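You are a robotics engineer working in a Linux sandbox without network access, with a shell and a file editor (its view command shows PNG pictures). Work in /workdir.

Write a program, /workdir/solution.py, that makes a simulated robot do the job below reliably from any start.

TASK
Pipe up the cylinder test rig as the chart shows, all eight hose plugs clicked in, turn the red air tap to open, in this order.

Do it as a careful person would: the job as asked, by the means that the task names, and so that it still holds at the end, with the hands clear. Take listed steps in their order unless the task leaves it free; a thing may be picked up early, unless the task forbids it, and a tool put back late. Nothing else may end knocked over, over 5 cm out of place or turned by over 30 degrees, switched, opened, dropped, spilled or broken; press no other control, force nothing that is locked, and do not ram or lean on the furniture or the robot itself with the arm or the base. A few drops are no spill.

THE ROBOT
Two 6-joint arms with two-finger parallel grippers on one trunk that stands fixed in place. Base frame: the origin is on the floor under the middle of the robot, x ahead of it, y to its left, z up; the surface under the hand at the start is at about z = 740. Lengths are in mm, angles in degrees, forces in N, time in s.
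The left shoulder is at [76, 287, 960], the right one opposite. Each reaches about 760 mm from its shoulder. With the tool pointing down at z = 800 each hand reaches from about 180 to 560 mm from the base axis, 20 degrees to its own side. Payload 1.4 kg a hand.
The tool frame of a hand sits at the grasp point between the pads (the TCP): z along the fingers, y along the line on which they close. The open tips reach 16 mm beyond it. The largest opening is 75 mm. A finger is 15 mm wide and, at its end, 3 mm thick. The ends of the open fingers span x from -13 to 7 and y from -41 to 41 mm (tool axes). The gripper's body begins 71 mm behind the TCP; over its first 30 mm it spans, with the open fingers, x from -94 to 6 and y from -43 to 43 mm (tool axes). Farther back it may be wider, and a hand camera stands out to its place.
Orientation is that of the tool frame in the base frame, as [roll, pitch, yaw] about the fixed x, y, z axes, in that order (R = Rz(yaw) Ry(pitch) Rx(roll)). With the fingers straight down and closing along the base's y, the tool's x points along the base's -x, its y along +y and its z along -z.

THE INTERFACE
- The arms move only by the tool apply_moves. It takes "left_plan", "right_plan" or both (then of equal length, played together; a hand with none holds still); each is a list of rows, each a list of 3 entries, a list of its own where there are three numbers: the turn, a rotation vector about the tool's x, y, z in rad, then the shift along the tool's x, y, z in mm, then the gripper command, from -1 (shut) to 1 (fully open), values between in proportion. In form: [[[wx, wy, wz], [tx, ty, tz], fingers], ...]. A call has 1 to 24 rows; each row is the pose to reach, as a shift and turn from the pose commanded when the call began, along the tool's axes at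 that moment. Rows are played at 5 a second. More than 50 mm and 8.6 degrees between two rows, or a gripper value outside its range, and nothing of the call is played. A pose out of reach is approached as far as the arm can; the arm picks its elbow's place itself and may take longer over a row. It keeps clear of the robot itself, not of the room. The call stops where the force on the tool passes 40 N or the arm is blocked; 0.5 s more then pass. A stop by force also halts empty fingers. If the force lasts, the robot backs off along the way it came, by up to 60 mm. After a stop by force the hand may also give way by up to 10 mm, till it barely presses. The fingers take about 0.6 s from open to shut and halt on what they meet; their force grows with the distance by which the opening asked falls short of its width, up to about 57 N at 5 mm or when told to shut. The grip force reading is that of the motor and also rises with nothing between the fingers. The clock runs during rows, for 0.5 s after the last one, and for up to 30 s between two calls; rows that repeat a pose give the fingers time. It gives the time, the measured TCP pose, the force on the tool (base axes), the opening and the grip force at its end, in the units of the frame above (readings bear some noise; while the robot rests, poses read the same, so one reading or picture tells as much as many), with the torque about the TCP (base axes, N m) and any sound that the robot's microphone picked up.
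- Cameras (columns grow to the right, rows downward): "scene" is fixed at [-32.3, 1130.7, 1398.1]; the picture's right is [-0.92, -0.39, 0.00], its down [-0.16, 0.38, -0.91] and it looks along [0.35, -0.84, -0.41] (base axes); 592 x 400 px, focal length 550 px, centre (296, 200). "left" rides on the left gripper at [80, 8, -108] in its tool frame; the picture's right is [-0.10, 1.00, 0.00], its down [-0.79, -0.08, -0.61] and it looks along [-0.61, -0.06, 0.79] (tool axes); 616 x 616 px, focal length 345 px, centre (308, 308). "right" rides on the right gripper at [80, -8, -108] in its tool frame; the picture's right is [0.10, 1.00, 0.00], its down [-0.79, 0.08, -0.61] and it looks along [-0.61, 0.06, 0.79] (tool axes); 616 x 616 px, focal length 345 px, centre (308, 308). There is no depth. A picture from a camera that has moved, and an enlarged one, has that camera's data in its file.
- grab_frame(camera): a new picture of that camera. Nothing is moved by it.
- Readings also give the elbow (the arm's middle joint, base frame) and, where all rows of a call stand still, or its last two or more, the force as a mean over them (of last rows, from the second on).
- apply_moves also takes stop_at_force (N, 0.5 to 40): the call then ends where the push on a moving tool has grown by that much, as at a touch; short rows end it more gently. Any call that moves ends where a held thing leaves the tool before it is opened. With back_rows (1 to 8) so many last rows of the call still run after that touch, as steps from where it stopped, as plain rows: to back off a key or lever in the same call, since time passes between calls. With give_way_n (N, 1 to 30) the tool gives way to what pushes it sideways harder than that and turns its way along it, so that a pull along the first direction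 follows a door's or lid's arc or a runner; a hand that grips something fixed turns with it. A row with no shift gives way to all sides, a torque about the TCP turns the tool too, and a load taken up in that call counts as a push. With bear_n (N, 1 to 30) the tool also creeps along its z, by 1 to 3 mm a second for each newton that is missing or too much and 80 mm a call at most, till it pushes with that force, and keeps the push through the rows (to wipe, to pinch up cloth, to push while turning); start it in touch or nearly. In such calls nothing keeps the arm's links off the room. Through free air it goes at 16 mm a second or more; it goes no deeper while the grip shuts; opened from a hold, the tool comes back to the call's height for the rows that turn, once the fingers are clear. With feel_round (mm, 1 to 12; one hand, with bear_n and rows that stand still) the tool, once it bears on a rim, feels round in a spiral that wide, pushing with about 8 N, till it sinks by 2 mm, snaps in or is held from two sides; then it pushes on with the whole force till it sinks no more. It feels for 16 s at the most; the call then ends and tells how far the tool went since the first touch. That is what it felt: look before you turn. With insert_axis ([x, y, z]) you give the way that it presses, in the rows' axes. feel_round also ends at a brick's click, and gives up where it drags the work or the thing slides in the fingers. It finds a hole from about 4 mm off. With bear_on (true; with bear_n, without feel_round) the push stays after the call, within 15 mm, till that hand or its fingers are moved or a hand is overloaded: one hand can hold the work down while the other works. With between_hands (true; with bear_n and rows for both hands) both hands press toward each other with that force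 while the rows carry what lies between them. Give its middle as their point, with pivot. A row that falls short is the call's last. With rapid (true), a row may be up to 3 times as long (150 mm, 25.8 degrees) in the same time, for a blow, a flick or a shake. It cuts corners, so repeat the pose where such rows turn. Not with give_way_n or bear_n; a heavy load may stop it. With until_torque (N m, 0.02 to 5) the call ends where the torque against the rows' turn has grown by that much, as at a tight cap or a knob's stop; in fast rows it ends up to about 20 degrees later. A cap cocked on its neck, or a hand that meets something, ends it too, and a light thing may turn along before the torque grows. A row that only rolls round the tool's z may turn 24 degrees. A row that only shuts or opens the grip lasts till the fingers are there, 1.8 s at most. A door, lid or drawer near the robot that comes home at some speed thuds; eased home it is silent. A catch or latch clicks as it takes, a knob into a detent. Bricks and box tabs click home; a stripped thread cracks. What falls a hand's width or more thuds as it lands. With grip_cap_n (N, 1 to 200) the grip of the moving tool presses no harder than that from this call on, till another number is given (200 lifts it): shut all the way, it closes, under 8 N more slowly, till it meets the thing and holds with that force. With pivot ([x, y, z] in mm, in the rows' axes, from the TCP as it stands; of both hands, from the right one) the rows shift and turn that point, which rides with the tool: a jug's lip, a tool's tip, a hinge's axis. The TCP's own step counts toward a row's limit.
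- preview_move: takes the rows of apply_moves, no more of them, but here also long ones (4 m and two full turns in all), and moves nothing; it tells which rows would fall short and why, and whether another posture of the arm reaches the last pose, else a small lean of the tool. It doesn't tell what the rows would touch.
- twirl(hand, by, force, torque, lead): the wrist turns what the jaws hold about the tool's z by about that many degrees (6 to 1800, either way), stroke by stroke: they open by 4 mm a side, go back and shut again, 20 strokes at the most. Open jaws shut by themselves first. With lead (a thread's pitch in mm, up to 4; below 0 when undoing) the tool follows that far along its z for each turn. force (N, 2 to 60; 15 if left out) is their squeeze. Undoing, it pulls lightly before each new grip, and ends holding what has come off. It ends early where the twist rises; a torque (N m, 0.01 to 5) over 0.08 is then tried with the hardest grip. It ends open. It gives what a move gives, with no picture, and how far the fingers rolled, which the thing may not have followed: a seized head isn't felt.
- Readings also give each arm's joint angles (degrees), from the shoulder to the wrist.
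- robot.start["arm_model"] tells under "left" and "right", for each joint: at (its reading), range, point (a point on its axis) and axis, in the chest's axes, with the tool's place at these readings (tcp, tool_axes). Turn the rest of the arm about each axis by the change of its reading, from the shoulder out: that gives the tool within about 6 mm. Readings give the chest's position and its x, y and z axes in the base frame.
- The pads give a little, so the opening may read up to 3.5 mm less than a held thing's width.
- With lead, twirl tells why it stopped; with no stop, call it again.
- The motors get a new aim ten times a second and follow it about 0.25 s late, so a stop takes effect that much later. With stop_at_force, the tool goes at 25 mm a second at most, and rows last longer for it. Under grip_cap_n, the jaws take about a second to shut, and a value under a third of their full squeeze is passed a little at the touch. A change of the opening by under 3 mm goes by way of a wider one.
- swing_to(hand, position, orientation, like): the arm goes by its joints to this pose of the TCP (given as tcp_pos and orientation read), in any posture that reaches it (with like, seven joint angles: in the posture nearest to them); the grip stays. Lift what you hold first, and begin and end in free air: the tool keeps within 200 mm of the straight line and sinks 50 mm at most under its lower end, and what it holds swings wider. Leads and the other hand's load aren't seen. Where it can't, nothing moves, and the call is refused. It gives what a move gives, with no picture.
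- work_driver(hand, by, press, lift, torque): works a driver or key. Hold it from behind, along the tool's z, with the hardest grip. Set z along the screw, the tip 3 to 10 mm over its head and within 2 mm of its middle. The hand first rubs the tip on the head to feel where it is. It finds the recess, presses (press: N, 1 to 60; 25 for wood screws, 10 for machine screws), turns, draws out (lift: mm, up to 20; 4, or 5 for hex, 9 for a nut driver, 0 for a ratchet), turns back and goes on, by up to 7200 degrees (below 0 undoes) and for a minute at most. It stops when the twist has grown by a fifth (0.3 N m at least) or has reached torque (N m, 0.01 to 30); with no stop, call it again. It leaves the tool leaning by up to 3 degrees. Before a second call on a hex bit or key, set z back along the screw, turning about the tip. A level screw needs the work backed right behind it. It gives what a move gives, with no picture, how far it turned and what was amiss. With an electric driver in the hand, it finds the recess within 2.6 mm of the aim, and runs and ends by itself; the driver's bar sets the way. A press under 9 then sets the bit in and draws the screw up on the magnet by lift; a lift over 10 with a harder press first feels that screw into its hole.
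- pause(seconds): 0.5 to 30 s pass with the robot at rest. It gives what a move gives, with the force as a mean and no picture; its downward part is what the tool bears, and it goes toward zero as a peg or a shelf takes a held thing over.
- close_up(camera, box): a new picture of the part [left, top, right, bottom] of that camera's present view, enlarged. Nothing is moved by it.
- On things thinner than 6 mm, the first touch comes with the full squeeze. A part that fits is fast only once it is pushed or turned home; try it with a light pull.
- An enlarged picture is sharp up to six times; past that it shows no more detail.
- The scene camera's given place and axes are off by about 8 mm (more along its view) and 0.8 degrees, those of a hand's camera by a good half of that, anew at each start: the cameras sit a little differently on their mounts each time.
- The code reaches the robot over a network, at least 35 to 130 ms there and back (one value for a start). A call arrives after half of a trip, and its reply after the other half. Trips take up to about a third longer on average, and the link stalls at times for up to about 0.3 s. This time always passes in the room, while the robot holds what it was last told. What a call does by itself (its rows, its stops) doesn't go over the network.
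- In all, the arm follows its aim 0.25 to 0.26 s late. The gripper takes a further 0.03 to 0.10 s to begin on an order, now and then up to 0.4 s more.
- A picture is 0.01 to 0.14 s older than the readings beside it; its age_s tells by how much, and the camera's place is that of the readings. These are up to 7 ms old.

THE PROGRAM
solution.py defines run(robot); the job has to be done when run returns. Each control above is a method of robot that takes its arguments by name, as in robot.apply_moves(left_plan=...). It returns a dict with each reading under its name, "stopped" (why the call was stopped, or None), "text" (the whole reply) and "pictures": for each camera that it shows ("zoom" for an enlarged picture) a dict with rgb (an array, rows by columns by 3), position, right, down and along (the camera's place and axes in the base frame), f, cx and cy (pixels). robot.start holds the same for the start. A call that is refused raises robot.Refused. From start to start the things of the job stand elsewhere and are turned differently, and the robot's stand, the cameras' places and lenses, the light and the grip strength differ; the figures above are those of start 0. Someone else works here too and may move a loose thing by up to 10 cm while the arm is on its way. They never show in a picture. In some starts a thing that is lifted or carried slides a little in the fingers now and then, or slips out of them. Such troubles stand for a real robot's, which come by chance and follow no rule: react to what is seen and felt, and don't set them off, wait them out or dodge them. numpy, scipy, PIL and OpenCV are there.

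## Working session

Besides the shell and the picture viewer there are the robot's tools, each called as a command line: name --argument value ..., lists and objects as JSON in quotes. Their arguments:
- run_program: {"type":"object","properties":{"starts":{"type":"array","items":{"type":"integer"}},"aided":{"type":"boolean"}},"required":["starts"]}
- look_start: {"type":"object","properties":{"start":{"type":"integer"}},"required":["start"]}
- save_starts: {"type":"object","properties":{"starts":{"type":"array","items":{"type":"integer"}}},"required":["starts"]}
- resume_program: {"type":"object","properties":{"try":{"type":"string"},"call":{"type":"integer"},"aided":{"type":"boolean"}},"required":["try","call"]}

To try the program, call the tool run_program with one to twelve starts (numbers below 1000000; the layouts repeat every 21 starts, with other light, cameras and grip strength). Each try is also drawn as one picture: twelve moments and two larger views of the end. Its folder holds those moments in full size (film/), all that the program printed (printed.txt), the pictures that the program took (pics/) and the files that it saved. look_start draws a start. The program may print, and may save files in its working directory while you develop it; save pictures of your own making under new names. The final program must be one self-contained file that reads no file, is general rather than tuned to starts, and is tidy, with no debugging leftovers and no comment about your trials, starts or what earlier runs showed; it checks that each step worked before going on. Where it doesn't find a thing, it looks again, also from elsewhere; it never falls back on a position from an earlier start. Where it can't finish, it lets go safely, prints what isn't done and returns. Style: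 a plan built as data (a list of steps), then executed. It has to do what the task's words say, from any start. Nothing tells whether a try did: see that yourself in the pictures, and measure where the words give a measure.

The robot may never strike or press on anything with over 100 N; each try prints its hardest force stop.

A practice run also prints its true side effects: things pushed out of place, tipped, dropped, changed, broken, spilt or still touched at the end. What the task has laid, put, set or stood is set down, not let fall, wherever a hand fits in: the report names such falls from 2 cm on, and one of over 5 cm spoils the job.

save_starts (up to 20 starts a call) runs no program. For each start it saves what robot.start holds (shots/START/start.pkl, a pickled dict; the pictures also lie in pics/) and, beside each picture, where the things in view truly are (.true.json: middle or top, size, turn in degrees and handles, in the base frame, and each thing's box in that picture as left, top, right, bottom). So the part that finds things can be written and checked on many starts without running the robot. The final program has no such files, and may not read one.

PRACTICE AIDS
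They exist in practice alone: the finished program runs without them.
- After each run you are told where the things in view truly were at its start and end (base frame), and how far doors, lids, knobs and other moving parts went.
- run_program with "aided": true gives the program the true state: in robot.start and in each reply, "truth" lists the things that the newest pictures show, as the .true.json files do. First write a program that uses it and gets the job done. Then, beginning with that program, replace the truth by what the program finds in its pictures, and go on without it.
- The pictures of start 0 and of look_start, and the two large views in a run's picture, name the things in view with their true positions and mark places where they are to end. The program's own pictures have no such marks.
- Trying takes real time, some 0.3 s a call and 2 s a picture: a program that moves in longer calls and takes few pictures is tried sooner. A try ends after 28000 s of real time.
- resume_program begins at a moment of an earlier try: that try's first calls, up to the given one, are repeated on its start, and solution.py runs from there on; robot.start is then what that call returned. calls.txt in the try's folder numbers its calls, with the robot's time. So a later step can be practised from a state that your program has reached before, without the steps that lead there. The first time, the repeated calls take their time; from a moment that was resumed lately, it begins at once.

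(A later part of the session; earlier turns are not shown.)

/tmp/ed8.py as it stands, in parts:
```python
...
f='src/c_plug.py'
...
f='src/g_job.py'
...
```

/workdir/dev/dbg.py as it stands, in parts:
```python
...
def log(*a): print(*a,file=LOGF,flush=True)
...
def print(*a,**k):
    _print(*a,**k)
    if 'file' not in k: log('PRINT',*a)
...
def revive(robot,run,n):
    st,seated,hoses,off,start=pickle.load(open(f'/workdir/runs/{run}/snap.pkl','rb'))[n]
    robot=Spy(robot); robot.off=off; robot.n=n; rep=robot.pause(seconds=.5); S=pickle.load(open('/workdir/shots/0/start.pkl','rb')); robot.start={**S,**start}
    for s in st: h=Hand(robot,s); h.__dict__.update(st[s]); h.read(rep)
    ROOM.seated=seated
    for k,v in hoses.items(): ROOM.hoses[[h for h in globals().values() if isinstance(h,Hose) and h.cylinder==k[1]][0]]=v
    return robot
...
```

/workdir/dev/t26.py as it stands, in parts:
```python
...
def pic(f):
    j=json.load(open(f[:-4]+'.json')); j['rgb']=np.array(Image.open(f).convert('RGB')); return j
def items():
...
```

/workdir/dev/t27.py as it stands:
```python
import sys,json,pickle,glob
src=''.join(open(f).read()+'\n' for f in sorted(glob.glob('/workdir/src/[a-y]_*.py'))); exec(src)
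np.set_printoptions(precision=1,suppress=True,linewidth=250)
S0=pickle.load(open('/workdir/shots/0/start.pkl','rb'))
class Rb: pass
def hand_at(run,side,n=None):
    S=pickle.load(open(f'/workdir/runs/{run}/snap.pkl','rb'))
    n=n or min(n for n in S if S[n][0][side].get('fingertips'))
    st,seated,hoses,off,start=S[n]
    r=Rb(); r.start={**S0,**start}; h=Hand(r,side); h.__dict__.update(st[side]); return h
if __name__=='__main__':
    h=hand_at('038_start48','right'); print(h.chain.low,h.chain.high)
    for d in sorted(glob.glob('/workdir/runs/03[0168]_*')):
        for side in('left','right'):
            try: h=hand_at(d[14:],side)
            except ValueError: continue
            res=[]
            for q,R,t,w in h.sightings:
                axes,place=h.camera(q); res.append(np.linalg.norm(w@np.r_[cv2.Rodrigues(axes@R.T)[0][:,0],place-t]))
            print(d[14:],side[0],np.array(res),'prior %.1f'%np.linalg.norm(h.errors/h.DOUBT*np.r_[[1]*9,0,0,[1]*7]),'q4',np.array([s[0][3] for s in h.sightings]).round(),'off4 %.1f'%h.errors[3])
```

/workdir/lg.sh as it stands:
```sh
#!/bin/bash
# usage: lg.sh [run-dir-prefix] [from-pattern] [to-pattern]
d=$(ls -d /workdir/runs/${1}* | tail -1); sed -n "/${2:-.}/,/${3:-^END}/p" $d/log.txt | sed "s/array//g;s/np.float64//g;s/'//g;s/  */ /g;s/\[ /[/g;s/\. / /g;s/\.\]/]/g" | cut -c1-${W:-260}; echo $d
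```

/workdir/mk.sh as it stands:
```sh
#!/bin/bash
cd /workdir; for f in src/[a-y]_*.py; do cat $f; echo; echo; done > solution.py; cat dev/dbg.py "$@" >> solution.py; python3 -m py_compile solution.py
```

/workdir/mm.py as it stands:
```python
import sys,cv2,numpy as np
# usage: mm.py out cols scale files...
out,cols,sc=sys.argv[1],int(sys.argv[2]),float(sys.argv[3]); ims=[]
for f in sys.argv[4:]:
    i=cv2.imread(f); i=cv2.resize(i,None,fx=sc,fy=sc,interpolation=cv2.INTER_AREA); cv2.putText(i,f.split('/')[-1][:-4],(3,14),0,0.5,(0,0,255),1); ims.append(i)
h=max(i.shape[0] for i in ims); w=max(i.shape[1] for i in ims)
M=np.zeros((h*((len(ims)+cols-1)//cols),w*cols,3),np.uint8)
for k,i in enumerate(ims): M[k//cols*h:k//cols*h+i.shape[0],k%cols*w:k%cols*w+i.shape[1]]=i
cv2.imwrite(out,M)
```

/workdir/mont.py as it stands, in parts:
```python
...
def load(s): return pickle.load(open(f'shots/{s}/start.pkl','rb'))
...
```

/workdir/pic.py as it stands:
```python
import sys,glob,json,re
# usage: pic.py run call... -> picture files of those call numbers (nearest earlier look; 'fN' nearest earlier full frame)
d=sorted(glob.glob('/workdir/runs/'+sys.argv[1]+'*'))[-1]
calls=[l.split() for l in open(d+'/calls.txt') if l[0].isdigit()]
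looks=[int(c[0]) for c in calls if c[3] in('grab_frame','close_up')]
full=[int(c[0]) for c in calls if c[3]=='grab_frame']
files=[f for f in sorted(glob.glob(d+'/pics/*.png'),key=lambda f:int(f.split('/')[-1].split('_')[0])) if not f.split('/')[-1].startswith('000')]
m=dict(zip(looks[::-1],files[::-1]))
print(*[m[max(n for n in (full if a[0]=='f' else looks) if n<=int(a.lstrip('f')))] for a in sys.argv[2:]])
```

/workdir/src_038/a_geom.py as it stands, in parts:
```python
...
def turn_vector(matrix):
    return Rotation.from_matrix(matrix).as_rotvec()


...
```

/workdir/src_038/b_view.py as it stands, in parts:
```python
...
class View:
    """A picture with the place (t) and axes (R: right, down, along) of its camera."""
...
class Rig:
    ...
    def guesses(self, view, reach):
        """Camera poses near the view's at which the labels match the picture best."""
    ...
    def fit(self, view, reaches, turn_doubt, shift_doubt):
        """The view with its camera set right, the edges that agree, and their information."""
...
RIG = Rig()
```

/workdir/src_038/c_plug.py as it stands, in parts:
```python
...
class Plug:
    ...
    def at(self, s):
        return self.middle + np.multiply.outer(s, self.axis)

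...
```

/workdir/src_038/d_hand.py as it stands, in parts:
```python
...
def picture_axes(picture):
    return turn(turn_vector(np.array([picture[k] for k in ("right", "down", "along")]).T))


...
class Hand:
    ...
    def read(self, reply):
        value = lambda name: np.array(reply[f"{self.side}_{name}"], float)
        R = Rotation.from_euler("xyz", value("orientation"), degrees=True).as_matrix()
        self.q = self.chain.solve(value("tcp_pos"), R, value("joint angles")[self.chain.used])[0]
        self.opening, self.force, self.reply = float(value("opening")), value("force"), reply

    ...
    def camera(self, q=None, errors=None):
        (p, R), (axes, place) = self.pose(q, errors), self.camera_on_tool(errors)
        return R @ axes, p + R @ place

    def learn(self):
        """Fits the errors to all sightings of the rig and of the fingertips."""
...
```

View /workdir/view/a.png

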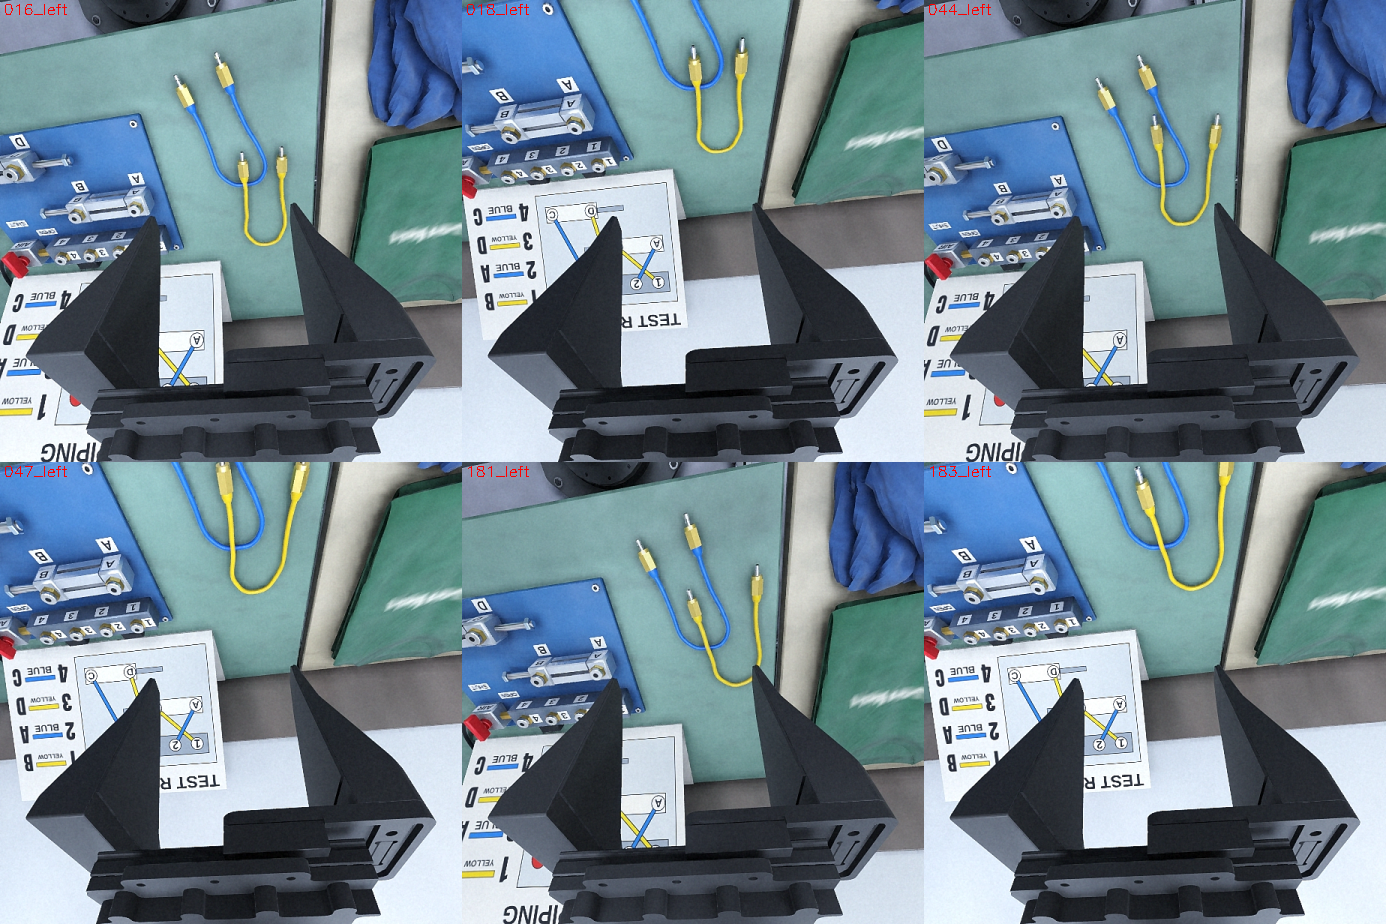

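```bash
cd /workdir && W=200 ./lg.sh 038_start49 'STEP yellow hose into B' 'STEP yellow hose into 1' | grep -v -E 'heldfit|^ travel|settle|heard' | head -75
```

```text
STEP yellow hose into B left #225 t341
 survey #230 open True covered False False [[-112.9 289.8 748 ] az-92 t79 s0.84 d[0.1 -0.2 -1 ] Ty5t80, [-29.8 282.3 747.4] az-100 t81 s0.78 d[2.2 0.3 -2.6] Ty-9t71] other []
 no grip
 loose #234 [[-113.5 290.1 748.3] az-91 t79 s0.87 d[-0.5 0.1 -0.7] Ty5t80]
 took #238 t373 [-117.3 294.1 790.3][-90 25 -0] F[0 1 -2] op14.6 [-1.5 0 15.4] a105.1 b-0.0
 released #247 t389 [-160.4 328 828.1][0 14 1] F[-1 -1 -4] op26.6
 laid
 survey #252 open True covered False False [[-139.9 332.6 747.5] az-55 t87 s0.83 d[1.1 -0.4 -0.5] Ty35t89, [14.2 324 747.6] az-117 t85 s0.81 d[2.2 0 -1.4] Ty-29t82] other []
 no grip
 loose #256 [[-140.7 334.6 748.2] az-55 t88 s0.86 d[0.3 1.6 0.2] Ty35t89]
 took #260 t418 [-139.3 334.4 789.5][-55 -4 -0] F[-1 -1 -2] op13.0 [-1.8 -0 12.3] a85.2 b-0.0
 released #269 t432 [-166.7 345.8 830 ][0 -5 1] F[0 -0 -3] op26.9
 laid
 survey #274 open True covered False False [[-154.9 339.1 748.5] az-56 t87 s0.84 d[0.1 0.1 0.5] Ty34t88, [19.5 293.2 746.6] az-138 t78 s0.77 d[0.5 0.2 -2.4] Ty-42t74] other []
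 no grip
 loose #278 [[19.3 293.5 750 ] az-141 t74 s0.74 d[0.3 0.5 1 ] Ty-42t74]
 took #285 t468 [9 289.7 785.6][39 13 1] F[0 -1 -3] op14.6 [-2.4 -0 11.6] a-60.2 b-0.0
 lift 160 #285 t468 [9 289.7 785.6][39 13 1] F[0 -1 -3] op14.6
 released #295 t493 [-130 348.8 815.4][-89 30 -0] F[-1 -1 -2] op26.6
 laid
 survey #308 open False covered False False [[-130.2 291.9 749.1] az-157 t90 s0.85 d[-0.2 -0.1 1.1] Ty117t92] other [([46., 124])]
 loose #313 [[-130.1 292.2 748.6] az-155 t92 s0.86 d[-0.1 0.2 0.6] Ty117t92]
 took #319 t556 [-137.4 292.9 788 ][-155 -16 -1] F[-1 0 -1] op13.0 [-3.2 -0 11.6] a74.8 b-0.0
 lift 160 #319 t556 [-137.4 292.9 788 ][-155 -16 -1] F[-1 0 -1] op13.0
 released #329 t576 [-111.6 325.8 829.6][0 -15 -0] F[0 -1 -2] op26.8
 laid
 survey #334 open True covered False False [[-145.1 330.8 747.4] az-12 t88 s0.88 d[0.9 -0.2 -0.6] Ty-102t90, [-12.8 424.3 747.8] az-177 t90 s0.81 d[-1.8 1.3 0.8] Ty-87t90] other []
 no grip
 loose #338 [[-11.1 424.1 749.4] az-177 t89 s0.85 d[-0.1 1.1 2.4] Ty-87t90]
 took #342 t600 [-19.8 424 786.8][3 -2 -0] F[-5 0 -2] op14.5 [-1.2 -0 11.1] a-90.0 b-0.0
 released #351 t621 [-130.8 365.7 830.8][-120 -0 -0] F[-0 0 -3] op27.5
 laid
 survey #356 open True covered False False [[-129.2 355.5 748.4] az71 t90 s0.76 d[-0.2 -0.5 1.4] Ty161t90, [-170.7 495.3 748.3] az-113 t89 s0.69 d[-1.7 0.3 0.3] Ty151t89] other []
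 loose #360 [[-129.4 356 749.1] az72 t90 s0.75 d[-0.4 -0 2.1] Ty161t90]
 took #366 t652 [-126.1 363.3 790.6][72 -27 -0] F[1 -0 -1] op14.6 [-1.6 0 12.3] a63.2 b0.0
 held #369 t653 [-127.9 363.4 819.6][72 -27 0] F[-0 1 -2] op14.6 [-0.7 -0.1 12.5] a64.1 b0.3 | [-130.7 354.3 808.3] az72 t91 s0.85 d[-0.7 0.3 1.3] Ty162t91
 held #373 t661 [-132 127.1 915.1][34 63 -0] F[-0 2 -0] op14.6 [-0.5 -0.1 12.3] a64.5 b0.2 | [-122.7 133.1 905.5] az53 t2 s0.80 d[-0.7 0.1 0.5] Ty149t2
 held #377 t665 [-99.7 155.7 840.3][34 65 0] F[-1 2 1] op14.6 [-0.5 -0.1 12.3] a64.7 b0.2 | [-90.3 161.9 831 ] az-20 t0 s0.89 d[-0.3 0.9 0 ] Ty149t0
 press B True [-0.3 0.8 3.7] (-1,2,-4.1|4) (-3,1,-9.0|7) (-3,1,-10.4|10) (-3,1,-11.2|13) (-3,1,-16.0|14) (0,2,-12.6|1) (1,1,-11.5|-5) (-0,2,-12.6|2)
 released #391 t682 [-104.9 117.3 828.3][38 65 1] F[-1 5 1] op26.6
STEP yellow hose into 1 left #391 t682
STEP yellow hose into B left #541 t890
STEP yellow hose into 1 left #541 t890
/workdir/runs/038_start49
```

```bash
cd /workdir && for d in runs/03[0168]_*; do echo -n "${d:5} L$(( ${d##*start} % 21 )): "; awk '/^STEP .* into [A-D]/{printf " | %s ", $5} /^ survey/{printf "%s%s%s ", ($4=="True"?"o":"x"), ($6=="True"?"C":"-"), ($7=="True"?"c":"")} /lift 160/{printf "^"} /^ laid/{printf "> "} /by tube True/{printf "T "} /^PRINT.*:/{printf "! "}' $d/log.txt | cut -c1-230; echo; done | grep -v '^$'; ls shots
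```

```text
030_start17 L17:  | A oCc > o-  | B o-  | D x-c > xCc > x-c > x- > x- > o- ! x-c > x- > x- > x- > o-  | C o- > o- > o- 
030_start18 L18:  | A o- !  | B o- > o-  | D oCc > o-  | C o- > o- 
030_start3 L3:  | A o-c > o-  | B o-  | D o-  | C o- 
030_start8 L8:  | A o-c  | B o- !  | D o- > o-  | C o- 
031_start10 L10:  | A o-  | B o-  | D o-  | C o- 
031_start14 L14:  | A o-c  | B o-  | D oC > o-  | C o- 
031_start15 L15:  | A o-  | B o- > o-  | D o- > o-  | C o- > o- 
031_start16 L16:  | A o- > o-  | B o-  | D o- > o-  | C o- 
031_start19 L19:  | A o-  | B o-  | D o- > o-c  | C o- 
031_start9 L9:  | A o- ! x- > x- > x- ! x- > x- > x- > x- > x- > x- > x- > x- > ! x- > x- > x- > x- > x- > x- > x- > x- > ! x- > x- > x- > x- > x- > x- > x- > x- > ! x- > x- > x- > x- > x- > x- > x- > x- > !  | A x- > x- > x- > x- > x- > x- > x-
036_start25 L4:  | A o-c  | B o-  | D o-  | C o- 
036_start30 L9:  | A o-  | B o-  | D o- > o-  | C o- 
036_start33 L12:  | A o-c > o- > o- > o-  | B o-  | D o-c > o-  | C o- 
036_start38 L17:  | A oCc ^> o-  | B o-  | D xCc ^> oCc ^> o- > o-  | C o- > o- > o- > o- > o- > o- > o- > o- > ! o- > o- > o- > o- > o- > o- > o- > o- > ! o- > o- > o- > o- > o- > o- > o- ! o- > o- > o- > o- > o- > o- > o- > o- > ! o- > o- ! o- 
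038_start42 L0:  | A o-  | B o-  | D oC > o-  | C o- 
038_start43 L1:  | A oC > oC > o-  | B o-  | D o-  | C o- 
038_start44 L2:  | A o-  | B o-  | D o-  | C o- 
038_start47 L5:  | A o-  | B o-  | D o-  | C o- 
038_start48 L6:  | A o-c  | B o-  | D o- ! o- > o-c ! o-c ! o-c ! o-c ! o-c !  | A  | B  | D x-c ! x-c ! o-c ! o-c ! o-c ! x-c ^> o- ! ! 
038_start49 L7:  | A oC > oC > oC > oC > oC > oC > oC  | B o- > o- > o- ^> x- ^> o- > o- ! ! ! ! ! !  | A  | B ! ! ! ! ! ! ! 
038_start53 L11:  | A oCc ^> oCc ^> oCc ^> oCc ^> o- > o-  | B o-  | D o-  | C o- 
038_start55 L13:  | A o-  | B o-  | D o-  | C o- 
0
1
10
11
12
13
14
15
16
17
18
19
2
3
4
5
6
7
8
9
```

```bash
cd /workdir && cat > dev/x1.py <<'E'
def run(robot):
    robot=revive(robot,'038_start48',152); h=HANDS['right']
    log(at(h),h.q,robot.pause(seconds=1)['text'])
    robot.grab_frame(camera='right'); robot.grab_frame(camera='scene'); robot.close_up(camera='scene',box=[150,60,450,330]); robot.grab_frame(camera='left')
    log(robot.pause(seconds=2)['text']); robot.grab_frame(camera='right')
E
./mk.sh dev/x1.py
```

```text
(no output)
```

resume_program --try "038_start48" --call 159 --aided true

```text
start 48: the program ran to its end; ended at 249 s after 8 calls; force stops 0; side effects: none; picture: runs/039_start48/film.png
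truly, at the start (base frame, mm): yellow air hose middle [441.0, 338.0, 744.0]; yellow hose plug middle [363.0, 392.0, 748.0], turned 73.0 degrees; yellow hose plug middle [345.0, 341.0, 748.0], turned 71.0 degrees; blue air hose middle [530.0, 331.0, 746.0]; blue hose plug middle [435.0, 326.0, 749.0], turned 108.0 degrees; blue hose plug middle [453.0, 274.0, 748.0], turned 110.0 degrees; yellow air hose middle [434.0, -129.0, 744.0]; yellow hose plug middle [337.0, -133.0, 748.0], turned 110.0 degrees; yellow hose plug middle [356.0, -183.0, 748.0], turned 110.0 degrees; blue air hose middle [565.0, -208.0, 744.0]; blue hose plug middle [470.0, -216.0, 748.0], turned 111.0 degrees; blue hose plug middle [490.0, -267.0, 748.0], turned 111.0 degrees; red air tap middle [566.0, -55.0, 796.0], turned to 0.0 degrees (shut 0.0, open -90.0); valve bonnet middle [381.0, -422.0, 767.0], turned 90.0 degrees; valve bonnet middle [444.0, -420.0, 767.0], turned 85.0 degrees
truly, at the end (base frame, mm): yellow air hose middle [539.0, 124.0, 895.0]; yellow hose plug middle [569.0, 170.0, 806.0], turned 27.0 degrees; yellow hose plug middle [494.0, 85.0, 806.0], turned 132.0 degrees; blue air hose middle [538.0, 148.0, 894.0]; blue hose plug middle [494.0, 175.0, 806.0], turned 26.0 degrees; blue hose plug middle [569.0, 120.0, 807.0], turned 93.0 degrees; yellow air hose middle [434.0, -129.0, 744.0]; yellow hose plug middle [337.0, -133.0, 748.0], turned 110.0 degrees; yellow hose plug middle [356.0, -183.0, 748.0], turned 110.0 degrees; blue air hose middle [565.0, -208.0, 744.0]; blue hose plug middle [470.0, -216.0, 748.0], turned 111.0 degrees; blue hose plug middle [490.0, -267.0, 748.0], turned 111.0 degrees; red air tap middle [566.0, -55.0, 796.0], turned to 0.0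 degrees (shut 0.0, open -90.0); piping chart middle [724.0, 71.0, 873.0], turned -90.0 degrees; blue t-shirt middle [318.0, 653.0, 766.0], its own corners (two of the hem, then the upper outer ends) [[429.0, 600.0, 742.0], [308.0, 577.0, 742.0], [411.0, 723.0, 751.0], [405.0, 525.0, 741.0]], the middle of its top edge [217.0, 619.0, 743.0], 17% lying open
truly, parts that move: red air tap turns from 0 (shut) to -90 (open) degrees: 0 at the start, 0 to 0 on the way, 0 at the end
```

```bash
cd /workdir && cat runs/039_start48/log.txt | cut -c1-250; ls runs/039_start48/pics; python3 mm.py view/a.png 3 0.75 $(ls runs/039_start48/pics/*.png | tail -5)
```

```text
#153 t244 [458.4  27.9 947.4][56. 20.  0.] F[-3. -3. -2.] op75.0 [ 38.8  55.9  29.1  76.   83.8 -16.4] time_s: 245.7
left_tcp_pos: [278.8, 378.2, 1024.0]
left_orientation: [-179.4, 0.6, -179.9]
left_force: [0.5, 0.8, -0.7]
left_mean force: [0.85, 0.34, -0.21]
left_wrist_torque: [0.01, -0.04, -0.03]
left_opening: 27.0
left_finger_force: 0.0
left_joint angles: [-17.0, 0.8, 0.0, 93.7, 85.2, 89.2, -16.9]
left_elbow: [82.9, 307.0, 1224.0]
right_tcp_pos: [460.0, 29.3, 950.9]
right_orientation: [179.9, 20.6, -123.7]
right_force: [-1.8, -2.8, -1.8]
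right_mean force: [-3.24, -2.95, -1.34]
right_wrist_torque: [0.0, 0.04, 0.04]
right_opening: 75.0
right_finger_force: 0.2
right_joint angles: [38.8, 55.9, 0.0, 28.4, 76.0, 83.8, -16.4]
right_elbow: [246.0, -150.0, 1108.1]
chest position: [-0.0, 0.1, 960.0]
chest axes: [[1.0, 0.0, 0.0], [0.0, 1.0, 0.0], [0.0, 0.0, 1.0]]
stops so far: 1
time_s: 248.7
left_tcp_pos: [278.8, 378.2, 1024.1]
left_orientation: [-179.4, 0.6, -179.9]
left_force: [0.6, -0.2, -0.4]
left_mean force: [0.84, 0.11, -0.44]
left_wrist_torque: [-0.02, -0.01, -0.03]
left_opening: 27.0
left_finger_force: 0.0
left_joint angles: [-17.0, 0.8, 0.0, 93.7, 85.2, 89.2, -16.9]
left_elbow: [82.9, 307.0, 1224.0]
right_tcp_pos: [460.0, 29.4, 950.9]
right_orientation: [179.9, 20.6, -123.7]
right_force: [-2.6, -2.0, -0.9]
right_mean force: [-2.52, -2.77, -1.16]
right_wrist_torque: [0.03, 0.02, 0.07]
right_opening: 75.0
right_finger_force: 0.1
right_joint angles: [38.9, 56.0, 0.0, 28.4, 75.9, 83.8, -16.4]
right_elbow: [246.0, -150.0, 1108.1]
chest position: [-0.0, 0.1, 960.0]
chest axes: [[1.0, 0.0, 0.0], [0.0, 1.0, 0.0], [0.0, 0.0, 1.0]]
stops so far: 1
192_right.json
192_right.png
193_scene.json
193_scene.png
194_zoom.json
194_zoom.png
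195_left.json
195_left.png
197_right.json
197_right.png
```

View /workdir/view/a.png

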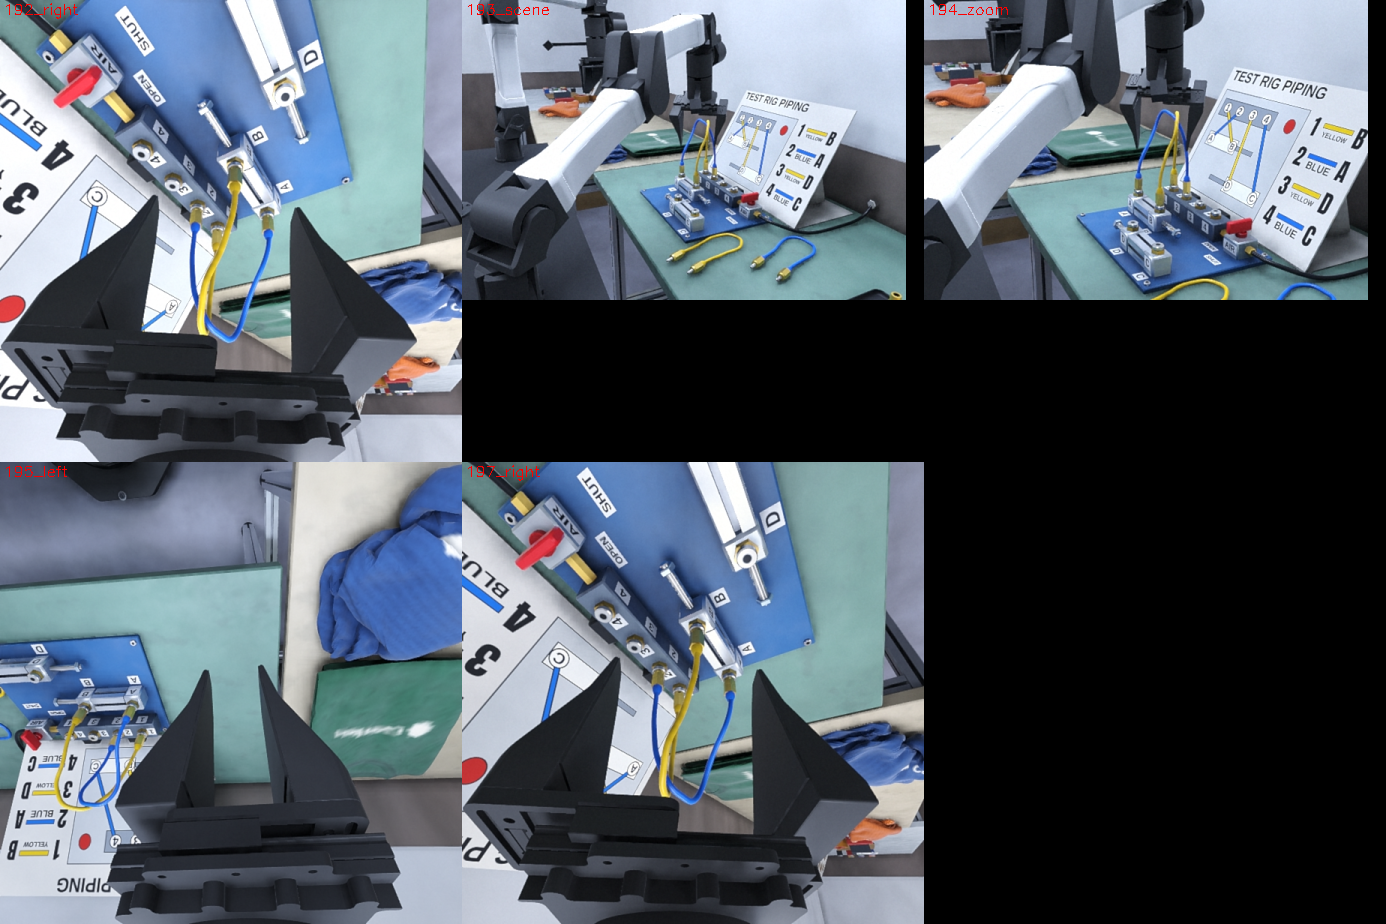

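```bash
cd /workdir && grep -n STOP runs/038_start48/log.txt | head -3; cat > dev/t28.py <<'E'
exec(open('/workdir/dev/t27.py').read().split("if __name__")[0])
exec(open('/workdir/dev/t26.py').read().split("if __name__")[0])
I=items()
for d in sorted(glob.glob('/workdir/runs/03[0168]_*')):
    for side in('left','right'):
        try: h=hand_at(d[14:],side)
        except ValueError: continue
        P=[json.load(open(f[:-4]+'.json')) for f,off,k in I if f.startswith(d+'/') and side in f]
        out=[]
        for q,R,t,w in h.sightings:
            axes,place=h.camera(q,np.zeros(18))
            p=min(P,key=lambda p:np.linalg.norm(place-p['position']))
            axes2,place2=h.camera(q); res=np.linalg.norm(w@np.r_[cv2.Rodrigues(axes2@R.T)[0][:,0],place2-t])
            out.append('%.1f/%.2f/%.2f(%.0f)'%(np.linalg.norm(place-p['position']),np.degrees(np.linalg.norm(turn_vector(axes.T@picture_axes(p)))),p['age_s'],res))
        print(d[14:],side[0],*out)
E
python3 dev/t28.py
```

```text
34:   # 72 apply_moves STOP: stopped in row 2 (left hand): the arm was blocked; the commanded pose is now the measured one {'heard': 'snap'}
030_start17 l 0.4/0.07/0.02(2) 0.5/0.09/0.04(2) 1.3/0.07/0.03(1) 0.7/0.14/0.03(1) 0.3/0.08/0.03(2) 1.0/0.13/0.04(1)
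030_start17 r 0.6/0.03/0.03(3) 1.2/0.13/0.03(1) 1.7/0.15/0.02(1) 1.1/0.05/0.04(1)
030_start18 l 0.3/0.04/0.02(2) 1.1/0.07/0.05(1) 0.9/0.08/0.03(1) 0.2/0.08/0.03(2) 0.9/0.05/0.02(1)
030_start18 r 0.5/0.08/0.04(2) 0.9/0.02/0.02(1) 1.0/0.06/0.04(1) 0.9/0.09/0.02(2) 1.1/0.05/0.04(1)
030_start3 l 0.7/0.07/0.09(1) 0.9/0.08/0.09(3) 1.2/0.13/0.09(1) 0.8/0.07/0.09(2) 1.1/0.10/0.10(1)
030_start3 r 0.1/0.08/0.09(2) 0.6/0.07/0.11(1) 0.7/0.11/0.08(1) 0.7/0.08/0.11(1)
030_start8 l 1.0/0.12/0.02(24) 0.3/0.15/0.02(2) 1.3/0.07/0.03(2) 1.0/0.20/0.02(2) 0.2/0.17/0.04(3) 1.1/0.12/0.01(1)
030_start8 r 0.6/0.09/0.02(2) 0.6/0.03/0.03(1) 0.7/0.17/0.02(1) 1.1/0.13/0.03(1) 1.0/0.11/0.03(2) 0.8/0.17/0.04(1)
031_start10 l 0.2/0.05/0.02(23) 0.7/0.09/0.04(1) 0.9/0.12/0.04(2) 0.8/0.06/0.03(3) 1.1/0.06/0.02(1)
031_start10 r 0.5/0.05/0.03(1) 0.4/0.10/0.04(3) 1.0/0.08/0.04(1) 0.2/0.08/0.05(1) 0.5/0.06/0.02(2) 0.6/0.13/0.03(1)
031_start14 l 0.8/0.09/0.02(1) 0.6/0.08/0.05(1) 1.3/0.13/0.03(1) 1.6/0.20/0.02(1) 0.4/0.10/0.02(2) 1.1/0.11/0.03(1)
031_start14 r 0.4/0.03/0.02(1) 0.6/0.08/0.05(1) 1.2/0.13/0.03(1) 0.6/0.05/0.02(1) 0.7/0.06/0.04(1)
031_start15 l 0.6/0.05/0.04(2) 0.8/0.12/0.04(1) 0.7/0.11/0.05(1) 1.1/0.12/0.05(1) 0.6/0.18/0.05(2) 1.1/0.10/0.03(1)
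031_start15 r 0.3/0.04/0.04(2) 0.8/0.06/0.04(1) 1.0/0.18/0.03(2) 0.7/0.14/0.05(2) 0.7/0.09/0.05(1)
031_start16 l 0.3/0.05/0.03(1) 0.5/0.07/0.03(1) 0.7/0.10/0.04(1) 0.3/0.12/0.05(1) 0.9/0.10/0.03(1)
031_start16 r 0.2/0.04/0.05(1) 0.8/0.09/0.02(1) 1.1/0.14/0.05(1) 0.9/0.05/0.03(1) 1.0/0.11/0.05(1)
031_start19 l 0.3/0.02/0.02(2) 0.4/0.02/0.05(2) 1.1/0.11/0.03(1) 0.8/0.05/0.04(1) 0.4/0.07/0.04(2) 1.2/0.09/0.02(1)
031_start19 r 0.2/0.08/0.02(2) 0.4/0.05/0.05(2) 0.8/0.08/0.04(1) 1.1/0.10/0.02(1) 0.4/0.14/0.03(2) 1.1/0.10/0.02(1)
031_start9 l 0.4/0.10/0.10(1) 0.5/0.13/0.10(1) 0.9/0.15/0.09(1) 0.7/0.11/0.10(1) 0.6/0.16/0.08(1)
036_start25 l 0.7/0.15/0.02(1) 0.8/0.11/0.03(2) 1.1/0.18/0.03(1) 1.4/0.08/0.02(1) 0.9/0.08/0.04(2)
036_start25 r 0.3/0.06/0.03(1) 0.2/0.05/0.02(2) 0.8/0.04/0.05(1) 0.6/0.12/0.01(1) 0.6/0.10/0.01(1)
036_start30 l 0.6/0.09/0.03(1) 0.8/0.10/0.03(2) 1.0/0.13/0.05(1) 1.4/0.14/0.03(1) 0.4/0.07/0.04(2)
036_start30 r 0.3/0.06/0.05(1) 0.4/0.05/0.03(2) 0.5/0.08/0.03(1) 0.7/0.13/0.03(1) 0.7/0.13/0.03(2)
036_start33 l 0.2/0.06/0.05(1) 0.8/0.03/0.04(2) 1.0/0.12/0.04(1) 1.2/0.12/0.03(1) 0.4/0.16/0.05(2) 1.4/0.13/0.03(1)
036_start33 r 0.3/0.10/0.05(1) 0.8/0.04/0.03(1) 1.2/0.10/0.04(1) 1.1/0.12/0.04(1)
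036_start38 l 0.3/0.06/0.03(1) 0.7/0.04/0.05(1) 1.4/0.09/0.04(1) 1.3/0.14/0.02(1) 0.8/0.11/0.05(2) 1.6/0.07/0.03(1)
036_start38 r 0.4/0.03/0.05(2) 0.6/0.10/0.04(1) 0.6/0.12/0.04(1) 0.7/0.11/0.02(1)
038_start42 l 0.5/0.04/0.03(1) 0.4/0.06/0.04(2) 1.3/0.07/0.04(1) 1.4/0.08/0.03(1) 0.7/0.11/0.03(2) 1.3/0.05/0.05(1)
038_start42 r 0.7/0.07/0.04(2) 0.7/0.05/0.02(1) 1.4/0.08/0.05(1) 1.0/0.04/0.04(2) 1.1/0.04/0.04(1)
038_start43 l 0.9/0.07/0.04(3) 0.9/0.04/0.02(2) 1.2/0.05/0.05(1) 1.9/0.06/0.04(1) 0.7/0.05/0.03(2) 1.6/0.05/0.04(1)
038_start43 r 0.2/0.05/0.04(2) 0.6/0.03/0.05(1) 0.3/0.04/0.02(1) 0.7/0.07/0.05(2) 0.6/0.05/0.04(1)
038_start44 l 0.7/0.08/0.04(1) 0.5/0.12/0.04(1) 1.3/0.16/0.03(1) 1.0/0.11/0.05(2) 0.5/0.10/0.05(1)
038_start44 r 0.3/0.07/0.02(1) 0.5/0.08/0.04(2) 0.5/0.10/0.03(1) 1.3/0.13/0.05(1) 1.1/0.09/0.03(2)
038_start47 l 0.8/0.02/0.07(2) 1.4/0.13/0.07(1) 1.4/0.15/0.08(1) 1.6/0.15/0.07(1)
038_start47 r 0.5/0.06/0.08(2) 0.2/0.03/0.09(2) 0.5/0.05/0.09(1) 0.4/0.06/0.09(2) 0.6/0.06/0.07(2) 0.7/0.13/0.08(1)
038_start48 l 0.4/0.03/0.04(1) 0.6/0.08/0.04(2) 0.7/0.10/0.03(2) 0.5/0.11/0.02(2) 0.4/0.04/0.02(2)
038_start48 r 0.6/0.11/0.03(4) 1.1/0.07/0.04(13) 1.5/0.07/0.02(7) 2.1/0.38/0.02(30)
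038_start49 l 0.4/0.06/0.13(1) 0.4/0.06/0.14(2) 1.3/0.07/0.13(1) 1.2/0.08/0.12(2) 0.7/0.15/0.13(1)
038_start53 l 0.8/0.11/0.02(2) 1.5/0.05/0.05(1) 0.8/0.17/0.02(1) 0.7/0.14/0.02(2) 1.3/0.10/0.03(1)
038_start53 r 0.6/0.06/0.05(2) 0.4/0.06/0.04(2) 0.5/0.12/0.04(1) 1.1/0.09/0.03(1) 0.7/0.09/0.05(2) 0.8/0.07/0.02(1)
038_start55 l 0.2/0.02/0.02(2) 0.9/0.09/0.04(1) 0.6/0.08/0.03(1) 0.9/0.09/0.05(2) 0.8/0.07/0.03(1)
038_start55 r 0.5/0.03/0.02(2) 0.3/0.08/0.03(2) 0.7/0.06/0.02(1) 1.5/0.10/0.04(1) 1.1/0.09/0.02(2) 1.0/0.06/0.05(1)
```

```bash
cd /workdir && cat > dev/t29.py <<'E'
exec(open('/workdir/dev/t27.py').read().split("if __name__")[0])
exec(open('/workdir/dev/t26.py').read().split("if __name__")[0])
h=hand_at('038_start48','right'); s4=h.sightings.pop(); h.errors[:6]=0; h.learn(); h.learn(); print(h.errors)
off=np.array([569,-55,0.])
for f,q in(('038_start48/pics/189',s4[0]),('039_start48/pics/192',np.array([38.8,55.9,29.1,76.,83.8,-16.4]))):
    p=pic(f'/workdir/runs/{f}_right.png'); v=View(p,*h.camera(q))
    b=max([RIG.fit(g,(14,10,7,5,4,3,2,2),3,15) for g in RIG.guesses(v,45)],key=lambda f:f[1])
    print(f,b[1],b[0].t-v.t,np.degrees(turn_vector(v.R.T@b[0].R)))
E
python3 dev/t29.py; grep -n -B3 -A6 STOP runs/038_start48/log.txt | head -20 | cut -c1-260
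```

```text
[  -0.1    1.2    0.9    0.6    0.3    0.     0.     0.    -0.  -573.4   51.8   14.2   -0.     0.    -0.    -6.8   -1.2   11.1]
038_start48/pics/189 212 [-11.7  -4.8 -13.8] [7.5 0.1 0.4]
039_start48/pics/192 208 [-6.1  0.   0.9] [ 2.2 -1.4 -1.6]
31- took #60 t90 [-119.8  213.9  809.3][-80.  62.   9.] F[ 0. -1. -3.] op13.0 [-1.1  0.  13.5] a63.0 b0.0
32-   heldfit ['[-1.9 -0.2 13.5] a61.6 b0.3 s0.82']
33-  held #65 t99 [-13.1 174.6 852.5][ 5. 63.  0.] F[-4.  2.  1.] op13.0 [-1.9 -0.2 13.5] a61.6 b0.3 | [ -0.2 175.6 843.5] az-177 t1 s0.82 d[0.8 0.6 0.5] Ty93t1
34:   # 72 apply_moves STOP: stopped in row 2 (left hand): the arm was blocked; the commanded pose is now the measured one {'heard': 'snap'}
35-  press 2 True [0.2 0.  4.2] (0,-0,-5.0|6) (-1,-1,-9.1|7) (-1,-0,-11.7|10) (0,0,-12.3|-1) (0,-1,-12.5|1) (2,0,-11.1|-2) (-0,-1,-12.6|2)
36- released #78 t115 [-75.7 168.8 846.2][ 4. 62.  0.] F[ 6. -2. -3.] op27.0
37-STEP yellow hose into B left #78 t115
38-  travel #79 t119 [-264.6  379.9 1004.4][ 2. -4.  1.] F[-3. -0. -1.] op27.0 cpu0.2
39-  travel #82 t126 [-266.5  377.6  998.3][ 1. 23. -1.] F[ 2. -1.  1.] op75.0 cpu0.1
40- survey #83 open True covered False False ['[-226.1  396.9  748.4] az-18 t89 s0.83 d[-2.1  0.9  0.4] Ty71t90', '[-208.5  447.8  748.2] az-16 t89 s0.82 d[-1.5  0.8  0.2] Ty73t90'] other []
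```

```bash
cd /workdir && cat > dev/t30.py <<'E'
exec(open('/workdir/dev/t27.py').read().split("if __name__")[0])
for d in sorted(glob.glob('/workdir/runs/03[68]_*')):
    S=pickle.load(open(d+'/snap.pkl','rb'))
    for side in('left','right'):
        h=hand_at(d[14:],side,max(S)); res=[0]
        for q,R,t,w in h.sightings:
            axes,place=h.camera(q); res.append(np.linalg.norm(w@np.r_[cv2.Rodrigues(axes@R.T)[0][:,0],place-t]))
        print(d[14:],side[0],len(res),np.sort(res)[::-1][:5])
E
python3 dev/t30.py; for d in runs/03[0168]_*; do grep -B3 -E '^ took|get round' $d/log.txt | grep loose | sed -E 's/.*\[.\[[^]]* ([0-9.]+) *\] az[^ ]* t[0-9]* s([0-9.]+) d(\[[^]]*\]).*/\1 \2/' ; done | awk '{if($1<756) t[int($2*20)]++; else r[int($2*20)]++} END{for(i=9;i<20;i++) print i/20, t[i]+0, r[i]+0}'
W=250 ./lg.sh 038_start53 'STEP blue hose into A' 'STEP blue hose into 2' | grep -E 'survey|took|lift|released'; W=250 ./lg.sh 036_start38 'STEP yellow hose into D' 'STEP yellow hose into 3' | grep -E 'survey|took|lift|released'
```

```text
036_start25 l 21 [4.6 4.5 4.3 3.8 3.6]
036_start25 r 26 [4.4 3.7 3.5 2.9 2.8]
036_start30 l 19 [4.3 3.8 3.3 3.3 2.4]
036_start30 r 26 [3.9 3.8 3.4 3.1 3. ]
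036_start33 l 26 [4.9 3.9 3.7 3.4 3.3]
036_start33 r 26 [3.9 3.8 3.5 3.4 3.1]
036_start38 l 26 [3.6 3.4 3.2 3.1 3. ]
036_start38 r 26 [5.5 4.3 4.  3.9 3.6]
038_start42 l 22 [5.  4.4 4.3 4.2 3.8]
038_start42 r 26 [4.  3.9 3.9 3.6 3. ]
038_start43 l 26 [4.2 4.  3.4 3.3 3.2]
038_start43 r 25 [4.2 4.2 3.5 3.1 2.4]
038_start44 l 21 [4.2 3.9 3.8 3.1 3.1]
038_start44 r 26 [4.3 3.6 3.6 3.5 3.1]
038_start47 l 20 [4.1 4.  3.6 3.2 2.6]
038_start47 r 26 [4.9 4.8 4.1 4.  3.8]
038_start48 l 18 [3.7 3.6 3.  3.  2.9]
038_start48 r 22 [32.5 13.4  8.3  7.4  5.4]
038_start49 l 26 [4.1 3.1 3.  2.8 2.5]
038_start49 r 1 [0]
038_start53 l 26 [5.3 5.  4.4 3.9 3.6]
038_start53 r 26 [5.1 4.  4.  3.7 3.3]
038_start55 l 20 [7.7 4.8 4.6 4.3 4. ]
038_start55 r 26 [3.8 3.4 3.3 3.2 2.7]
0.45 0 0
0.5 12 0
0.55 2 0
0.6 0 4
0.65 0 14
0.7 3 26
0.75 8 42
0.8 46 24
0.85 177 16
0.9 7 0
0.95 0 0
 survey #15 open True covered True True [[-194.8 368.7 748.1] az-32 t88 s0.68 d[0.2 0.7 0.1] Ty58t90, [-226.5 323.8 748.2] az-31 t89 s0.62 d[-2.5 0.8 0.2] Ty58t90] other [([-108., 380]), ([-105., 326])]
 took #23 t44 [-193.8 366.9 789.1][-32 -15 0] F[-0 -0 -1] op13.0 [-1.6 0 11.7] a75.2 b-0.0
 lift 160 #23 t44 [-193.8 366.9 789.1][-32 -15 0] F[-0 -0 -1] op13.0
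 released #32 t59 [-211.6 406.1 827.4][-0 -15 -0] F[1 -2 -3] op27.0
 survey #37 open True covered True True [[-233.4 404.8 747.2] az-1 t87 s0.69 d[-0.4 -0.2 -0.8] Ty89t90, [-193.4 299.9 749.2] az27 t89 s0.68 d[-0.4 0.9 1.2] Ty117t90] other [([-101., 325]), ([-104., 379])]
 took #48 t88 [-110.9 380.9 782.6][4 -16 0] F[-0 -0 -2] op14.3 [-1.4 0 12.8] a75.3 b-0.0
 lift 160 #48 t88 [-110.9 380.9 782.6][4 -16 0] F[-0 -0 -2] op14.3
 released #57 t102 [-132.7 465.7 829.8][-0 -15 0] F[-2 -1 -2] op27.2
 survey #62 open True covered True True [[41.2 414.1 747.6] az-166 t88 s0.64 d[-3.8 -0.9 -0.4] Ty105t90, [22.9 495.8 747.3] az-143 t84 s0.57 d[1.9 -0.2 0.3] Ty123t80] other [([-125., 352]), ([-147., 465])]
 took #70 t132 [32.9 414 786.2][16 14 1] F[0 1 -2] op12.9 [-2.5 -0 14.2] a-74.9 b0.0
 lift 160 #70 t132 [32.9 414 786.2][16 14 1] F[0 1 -2] op12.9
 released #79 t150 [-140.8 403.5 829.2][60 15 -0] F[-0 1 -2] op26.9
 survey #84 open True covered True True [[-136.8 414.3 748.6] az-111 t91 s0.64 d[-1.8 -0.7 0.6] Ty159t90, [-162.5 429.7 748.5] az-122 t90 s0.59 d[-1.5 -1.3 -0.5] Ty147t86] other [([-242., 466]), ([-174., 459])]
 took #93 t180 [-174.1 460.8 792.2][-98 -13 -0] F[1 -2 -4] op13.2 [-1.3 -0 15.2] a75.3 b-0.0
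 lift 160 #93 t180 [-174.1 460.8 792.2][-98 -13 -0] F[1 -2 -4] op13.2
 released #102 t199 [-134.2 431.5 826.7][15 -16 1] F[-1 -0 -2] op27.0
 survey #107 open True covered False False [[-133.5 424.4 748.8] az-158 t92 s0.66 d[-2.5 -0.6 0.8] Ty-67t90, [-101.6 368.8 748.2] az-166 t92 s0.61 d[0.4 -1.2 0.2] Ty-76t90] other [([-135., 378]), ([-103., 332])]
 took #116 t225 [-109.6 369.6 787.3][14 -1 0] F[-1 -0 -2] op13.0 [-1 0 11.5] a-90.0 b0.0
 released #125 t243 [-232.1 306.2 828.9][-90 0 -0] F[2 1 -2] op26.9
 survey #130 open True covered False False [[-131.1 408.4 749.1] az144 t92 s0.73 d[-0.1 -0.6 2.1] Ty-125t90, [-226.2 303.9 748.5] az102 t93 s0.62 d[-1.2 0.9 -0.5] Ty-170t92] other [([-132., 377]), ([-101., 332])]
 took #139 t275 [-228.2 312.1 789.9][100 -30 0] F[0 0 -3] op13.0 [-1.8 -0 10.8] a63.1 b-0.0
 released #164 t306 [-103.9 296.2 846.9][-65 63 0] F[2 -1 -2] op27.0
 survey #239 open False covered True True [[-235.2 -52.5 747.6] az-25 t85 s0.75 d[-3.2 -2.5 -0.4] Ty-114t87, [-217.5 -37.6 747.9] az-62 t91 s0.72 d[-3.5 -2.6 -1.1] Ty-152t97] other [([-228., -191]), ([-136., -236])]
 took #247 t381 [-238.4 -48.3 790.4][-25 8 0] F[-0 -1 -3] op12.8 [-8.4 0 15.8] a95.0 b0.0
 lift 160 #247 t381 [-238.4 -48.3 790.4][-25 8 0] F[-0 -1 -3] op12.8
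 released #256 t397 [-223.9 -205.2 831.8][0 5 0] F[0 -0 -2] op26.8
 survey #261 open True covered True True [[-210.3 -202.9 748.2] az1 t87 s0.78 d[-0.3 0.1 0.2] Ty-90t90, [-198.5 -301 748 ] az20 t88 s0.76 d[-2.5 -1 0 ] Ty-71t91] other [([-184., -217]), ([-159., -275])]
 took #271 t429 [-162.2 -279.3 784.6][23 -16 -0] F[-1 -0 -2] op13.0 [-0.9 0 13.9] a75.4 b0.0
 lift 160 #271 t429 [-162.2 -279.3 784.6][23 -16 -0] F[-1 -0 -2] op13.0
 released #280 t444 [-191.2 -146.1 830.9][-0 -15 -0] F[0 1 -3] op26.8
 survey #285 open True covered False False [[-115 -172 748.1] az-14 t90 s0.80 d[-3 -1 0.1] Ty-103t91, [-109.8 -272 747.2] az11 t88 s0.76 d[2.2 -1 -0.8] Ty-80t91] other [([-189., -47]), ([-211., -143])]
 took #299 t479 [-108.1 -174.4 792.1][-14 -15 -0] F[2 0 -3] op13.0 [-2.2 -0 10.5] a75.0 b0.0
 released #308 t493 [-172.3 -204.5 826.7][0 -15 -0] F[-1 0 -2] op27.0
 survey #313 open True covered False False [[-196.1 -204.7 748.5] az0 t91 s0.80 d[-2.1 -0.7 -0.5] Ty-89t93, [-170 -296.5 748.5] az22 t88 s0.79 d[1 -0.5 0.5] Ty-70t90] other [([-211., -143]), ([-189., -47])]
 took #326 t526 [-186.6 -204.8 790.4][0 -26 -0] F[2 -1 -2] op12.8 [-0.9 -0 11 ] a67.1 b0.0
 released #349 t554 [-186.3 25.6 844.7][58 69 0] F[2 3 -3] op26.8
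```

```bash
cd /workdir && python3 mm.py view/a.png 3 0.75 $(python3 pic.py 038_start53 $(grep survey runs/038_start53/log.txt | head -6 | sed -E 's/.*#([0-9]+) open.*/\1/' | awk '{printf "f%d ",$1-2}'))
```

```text
(no output)
```

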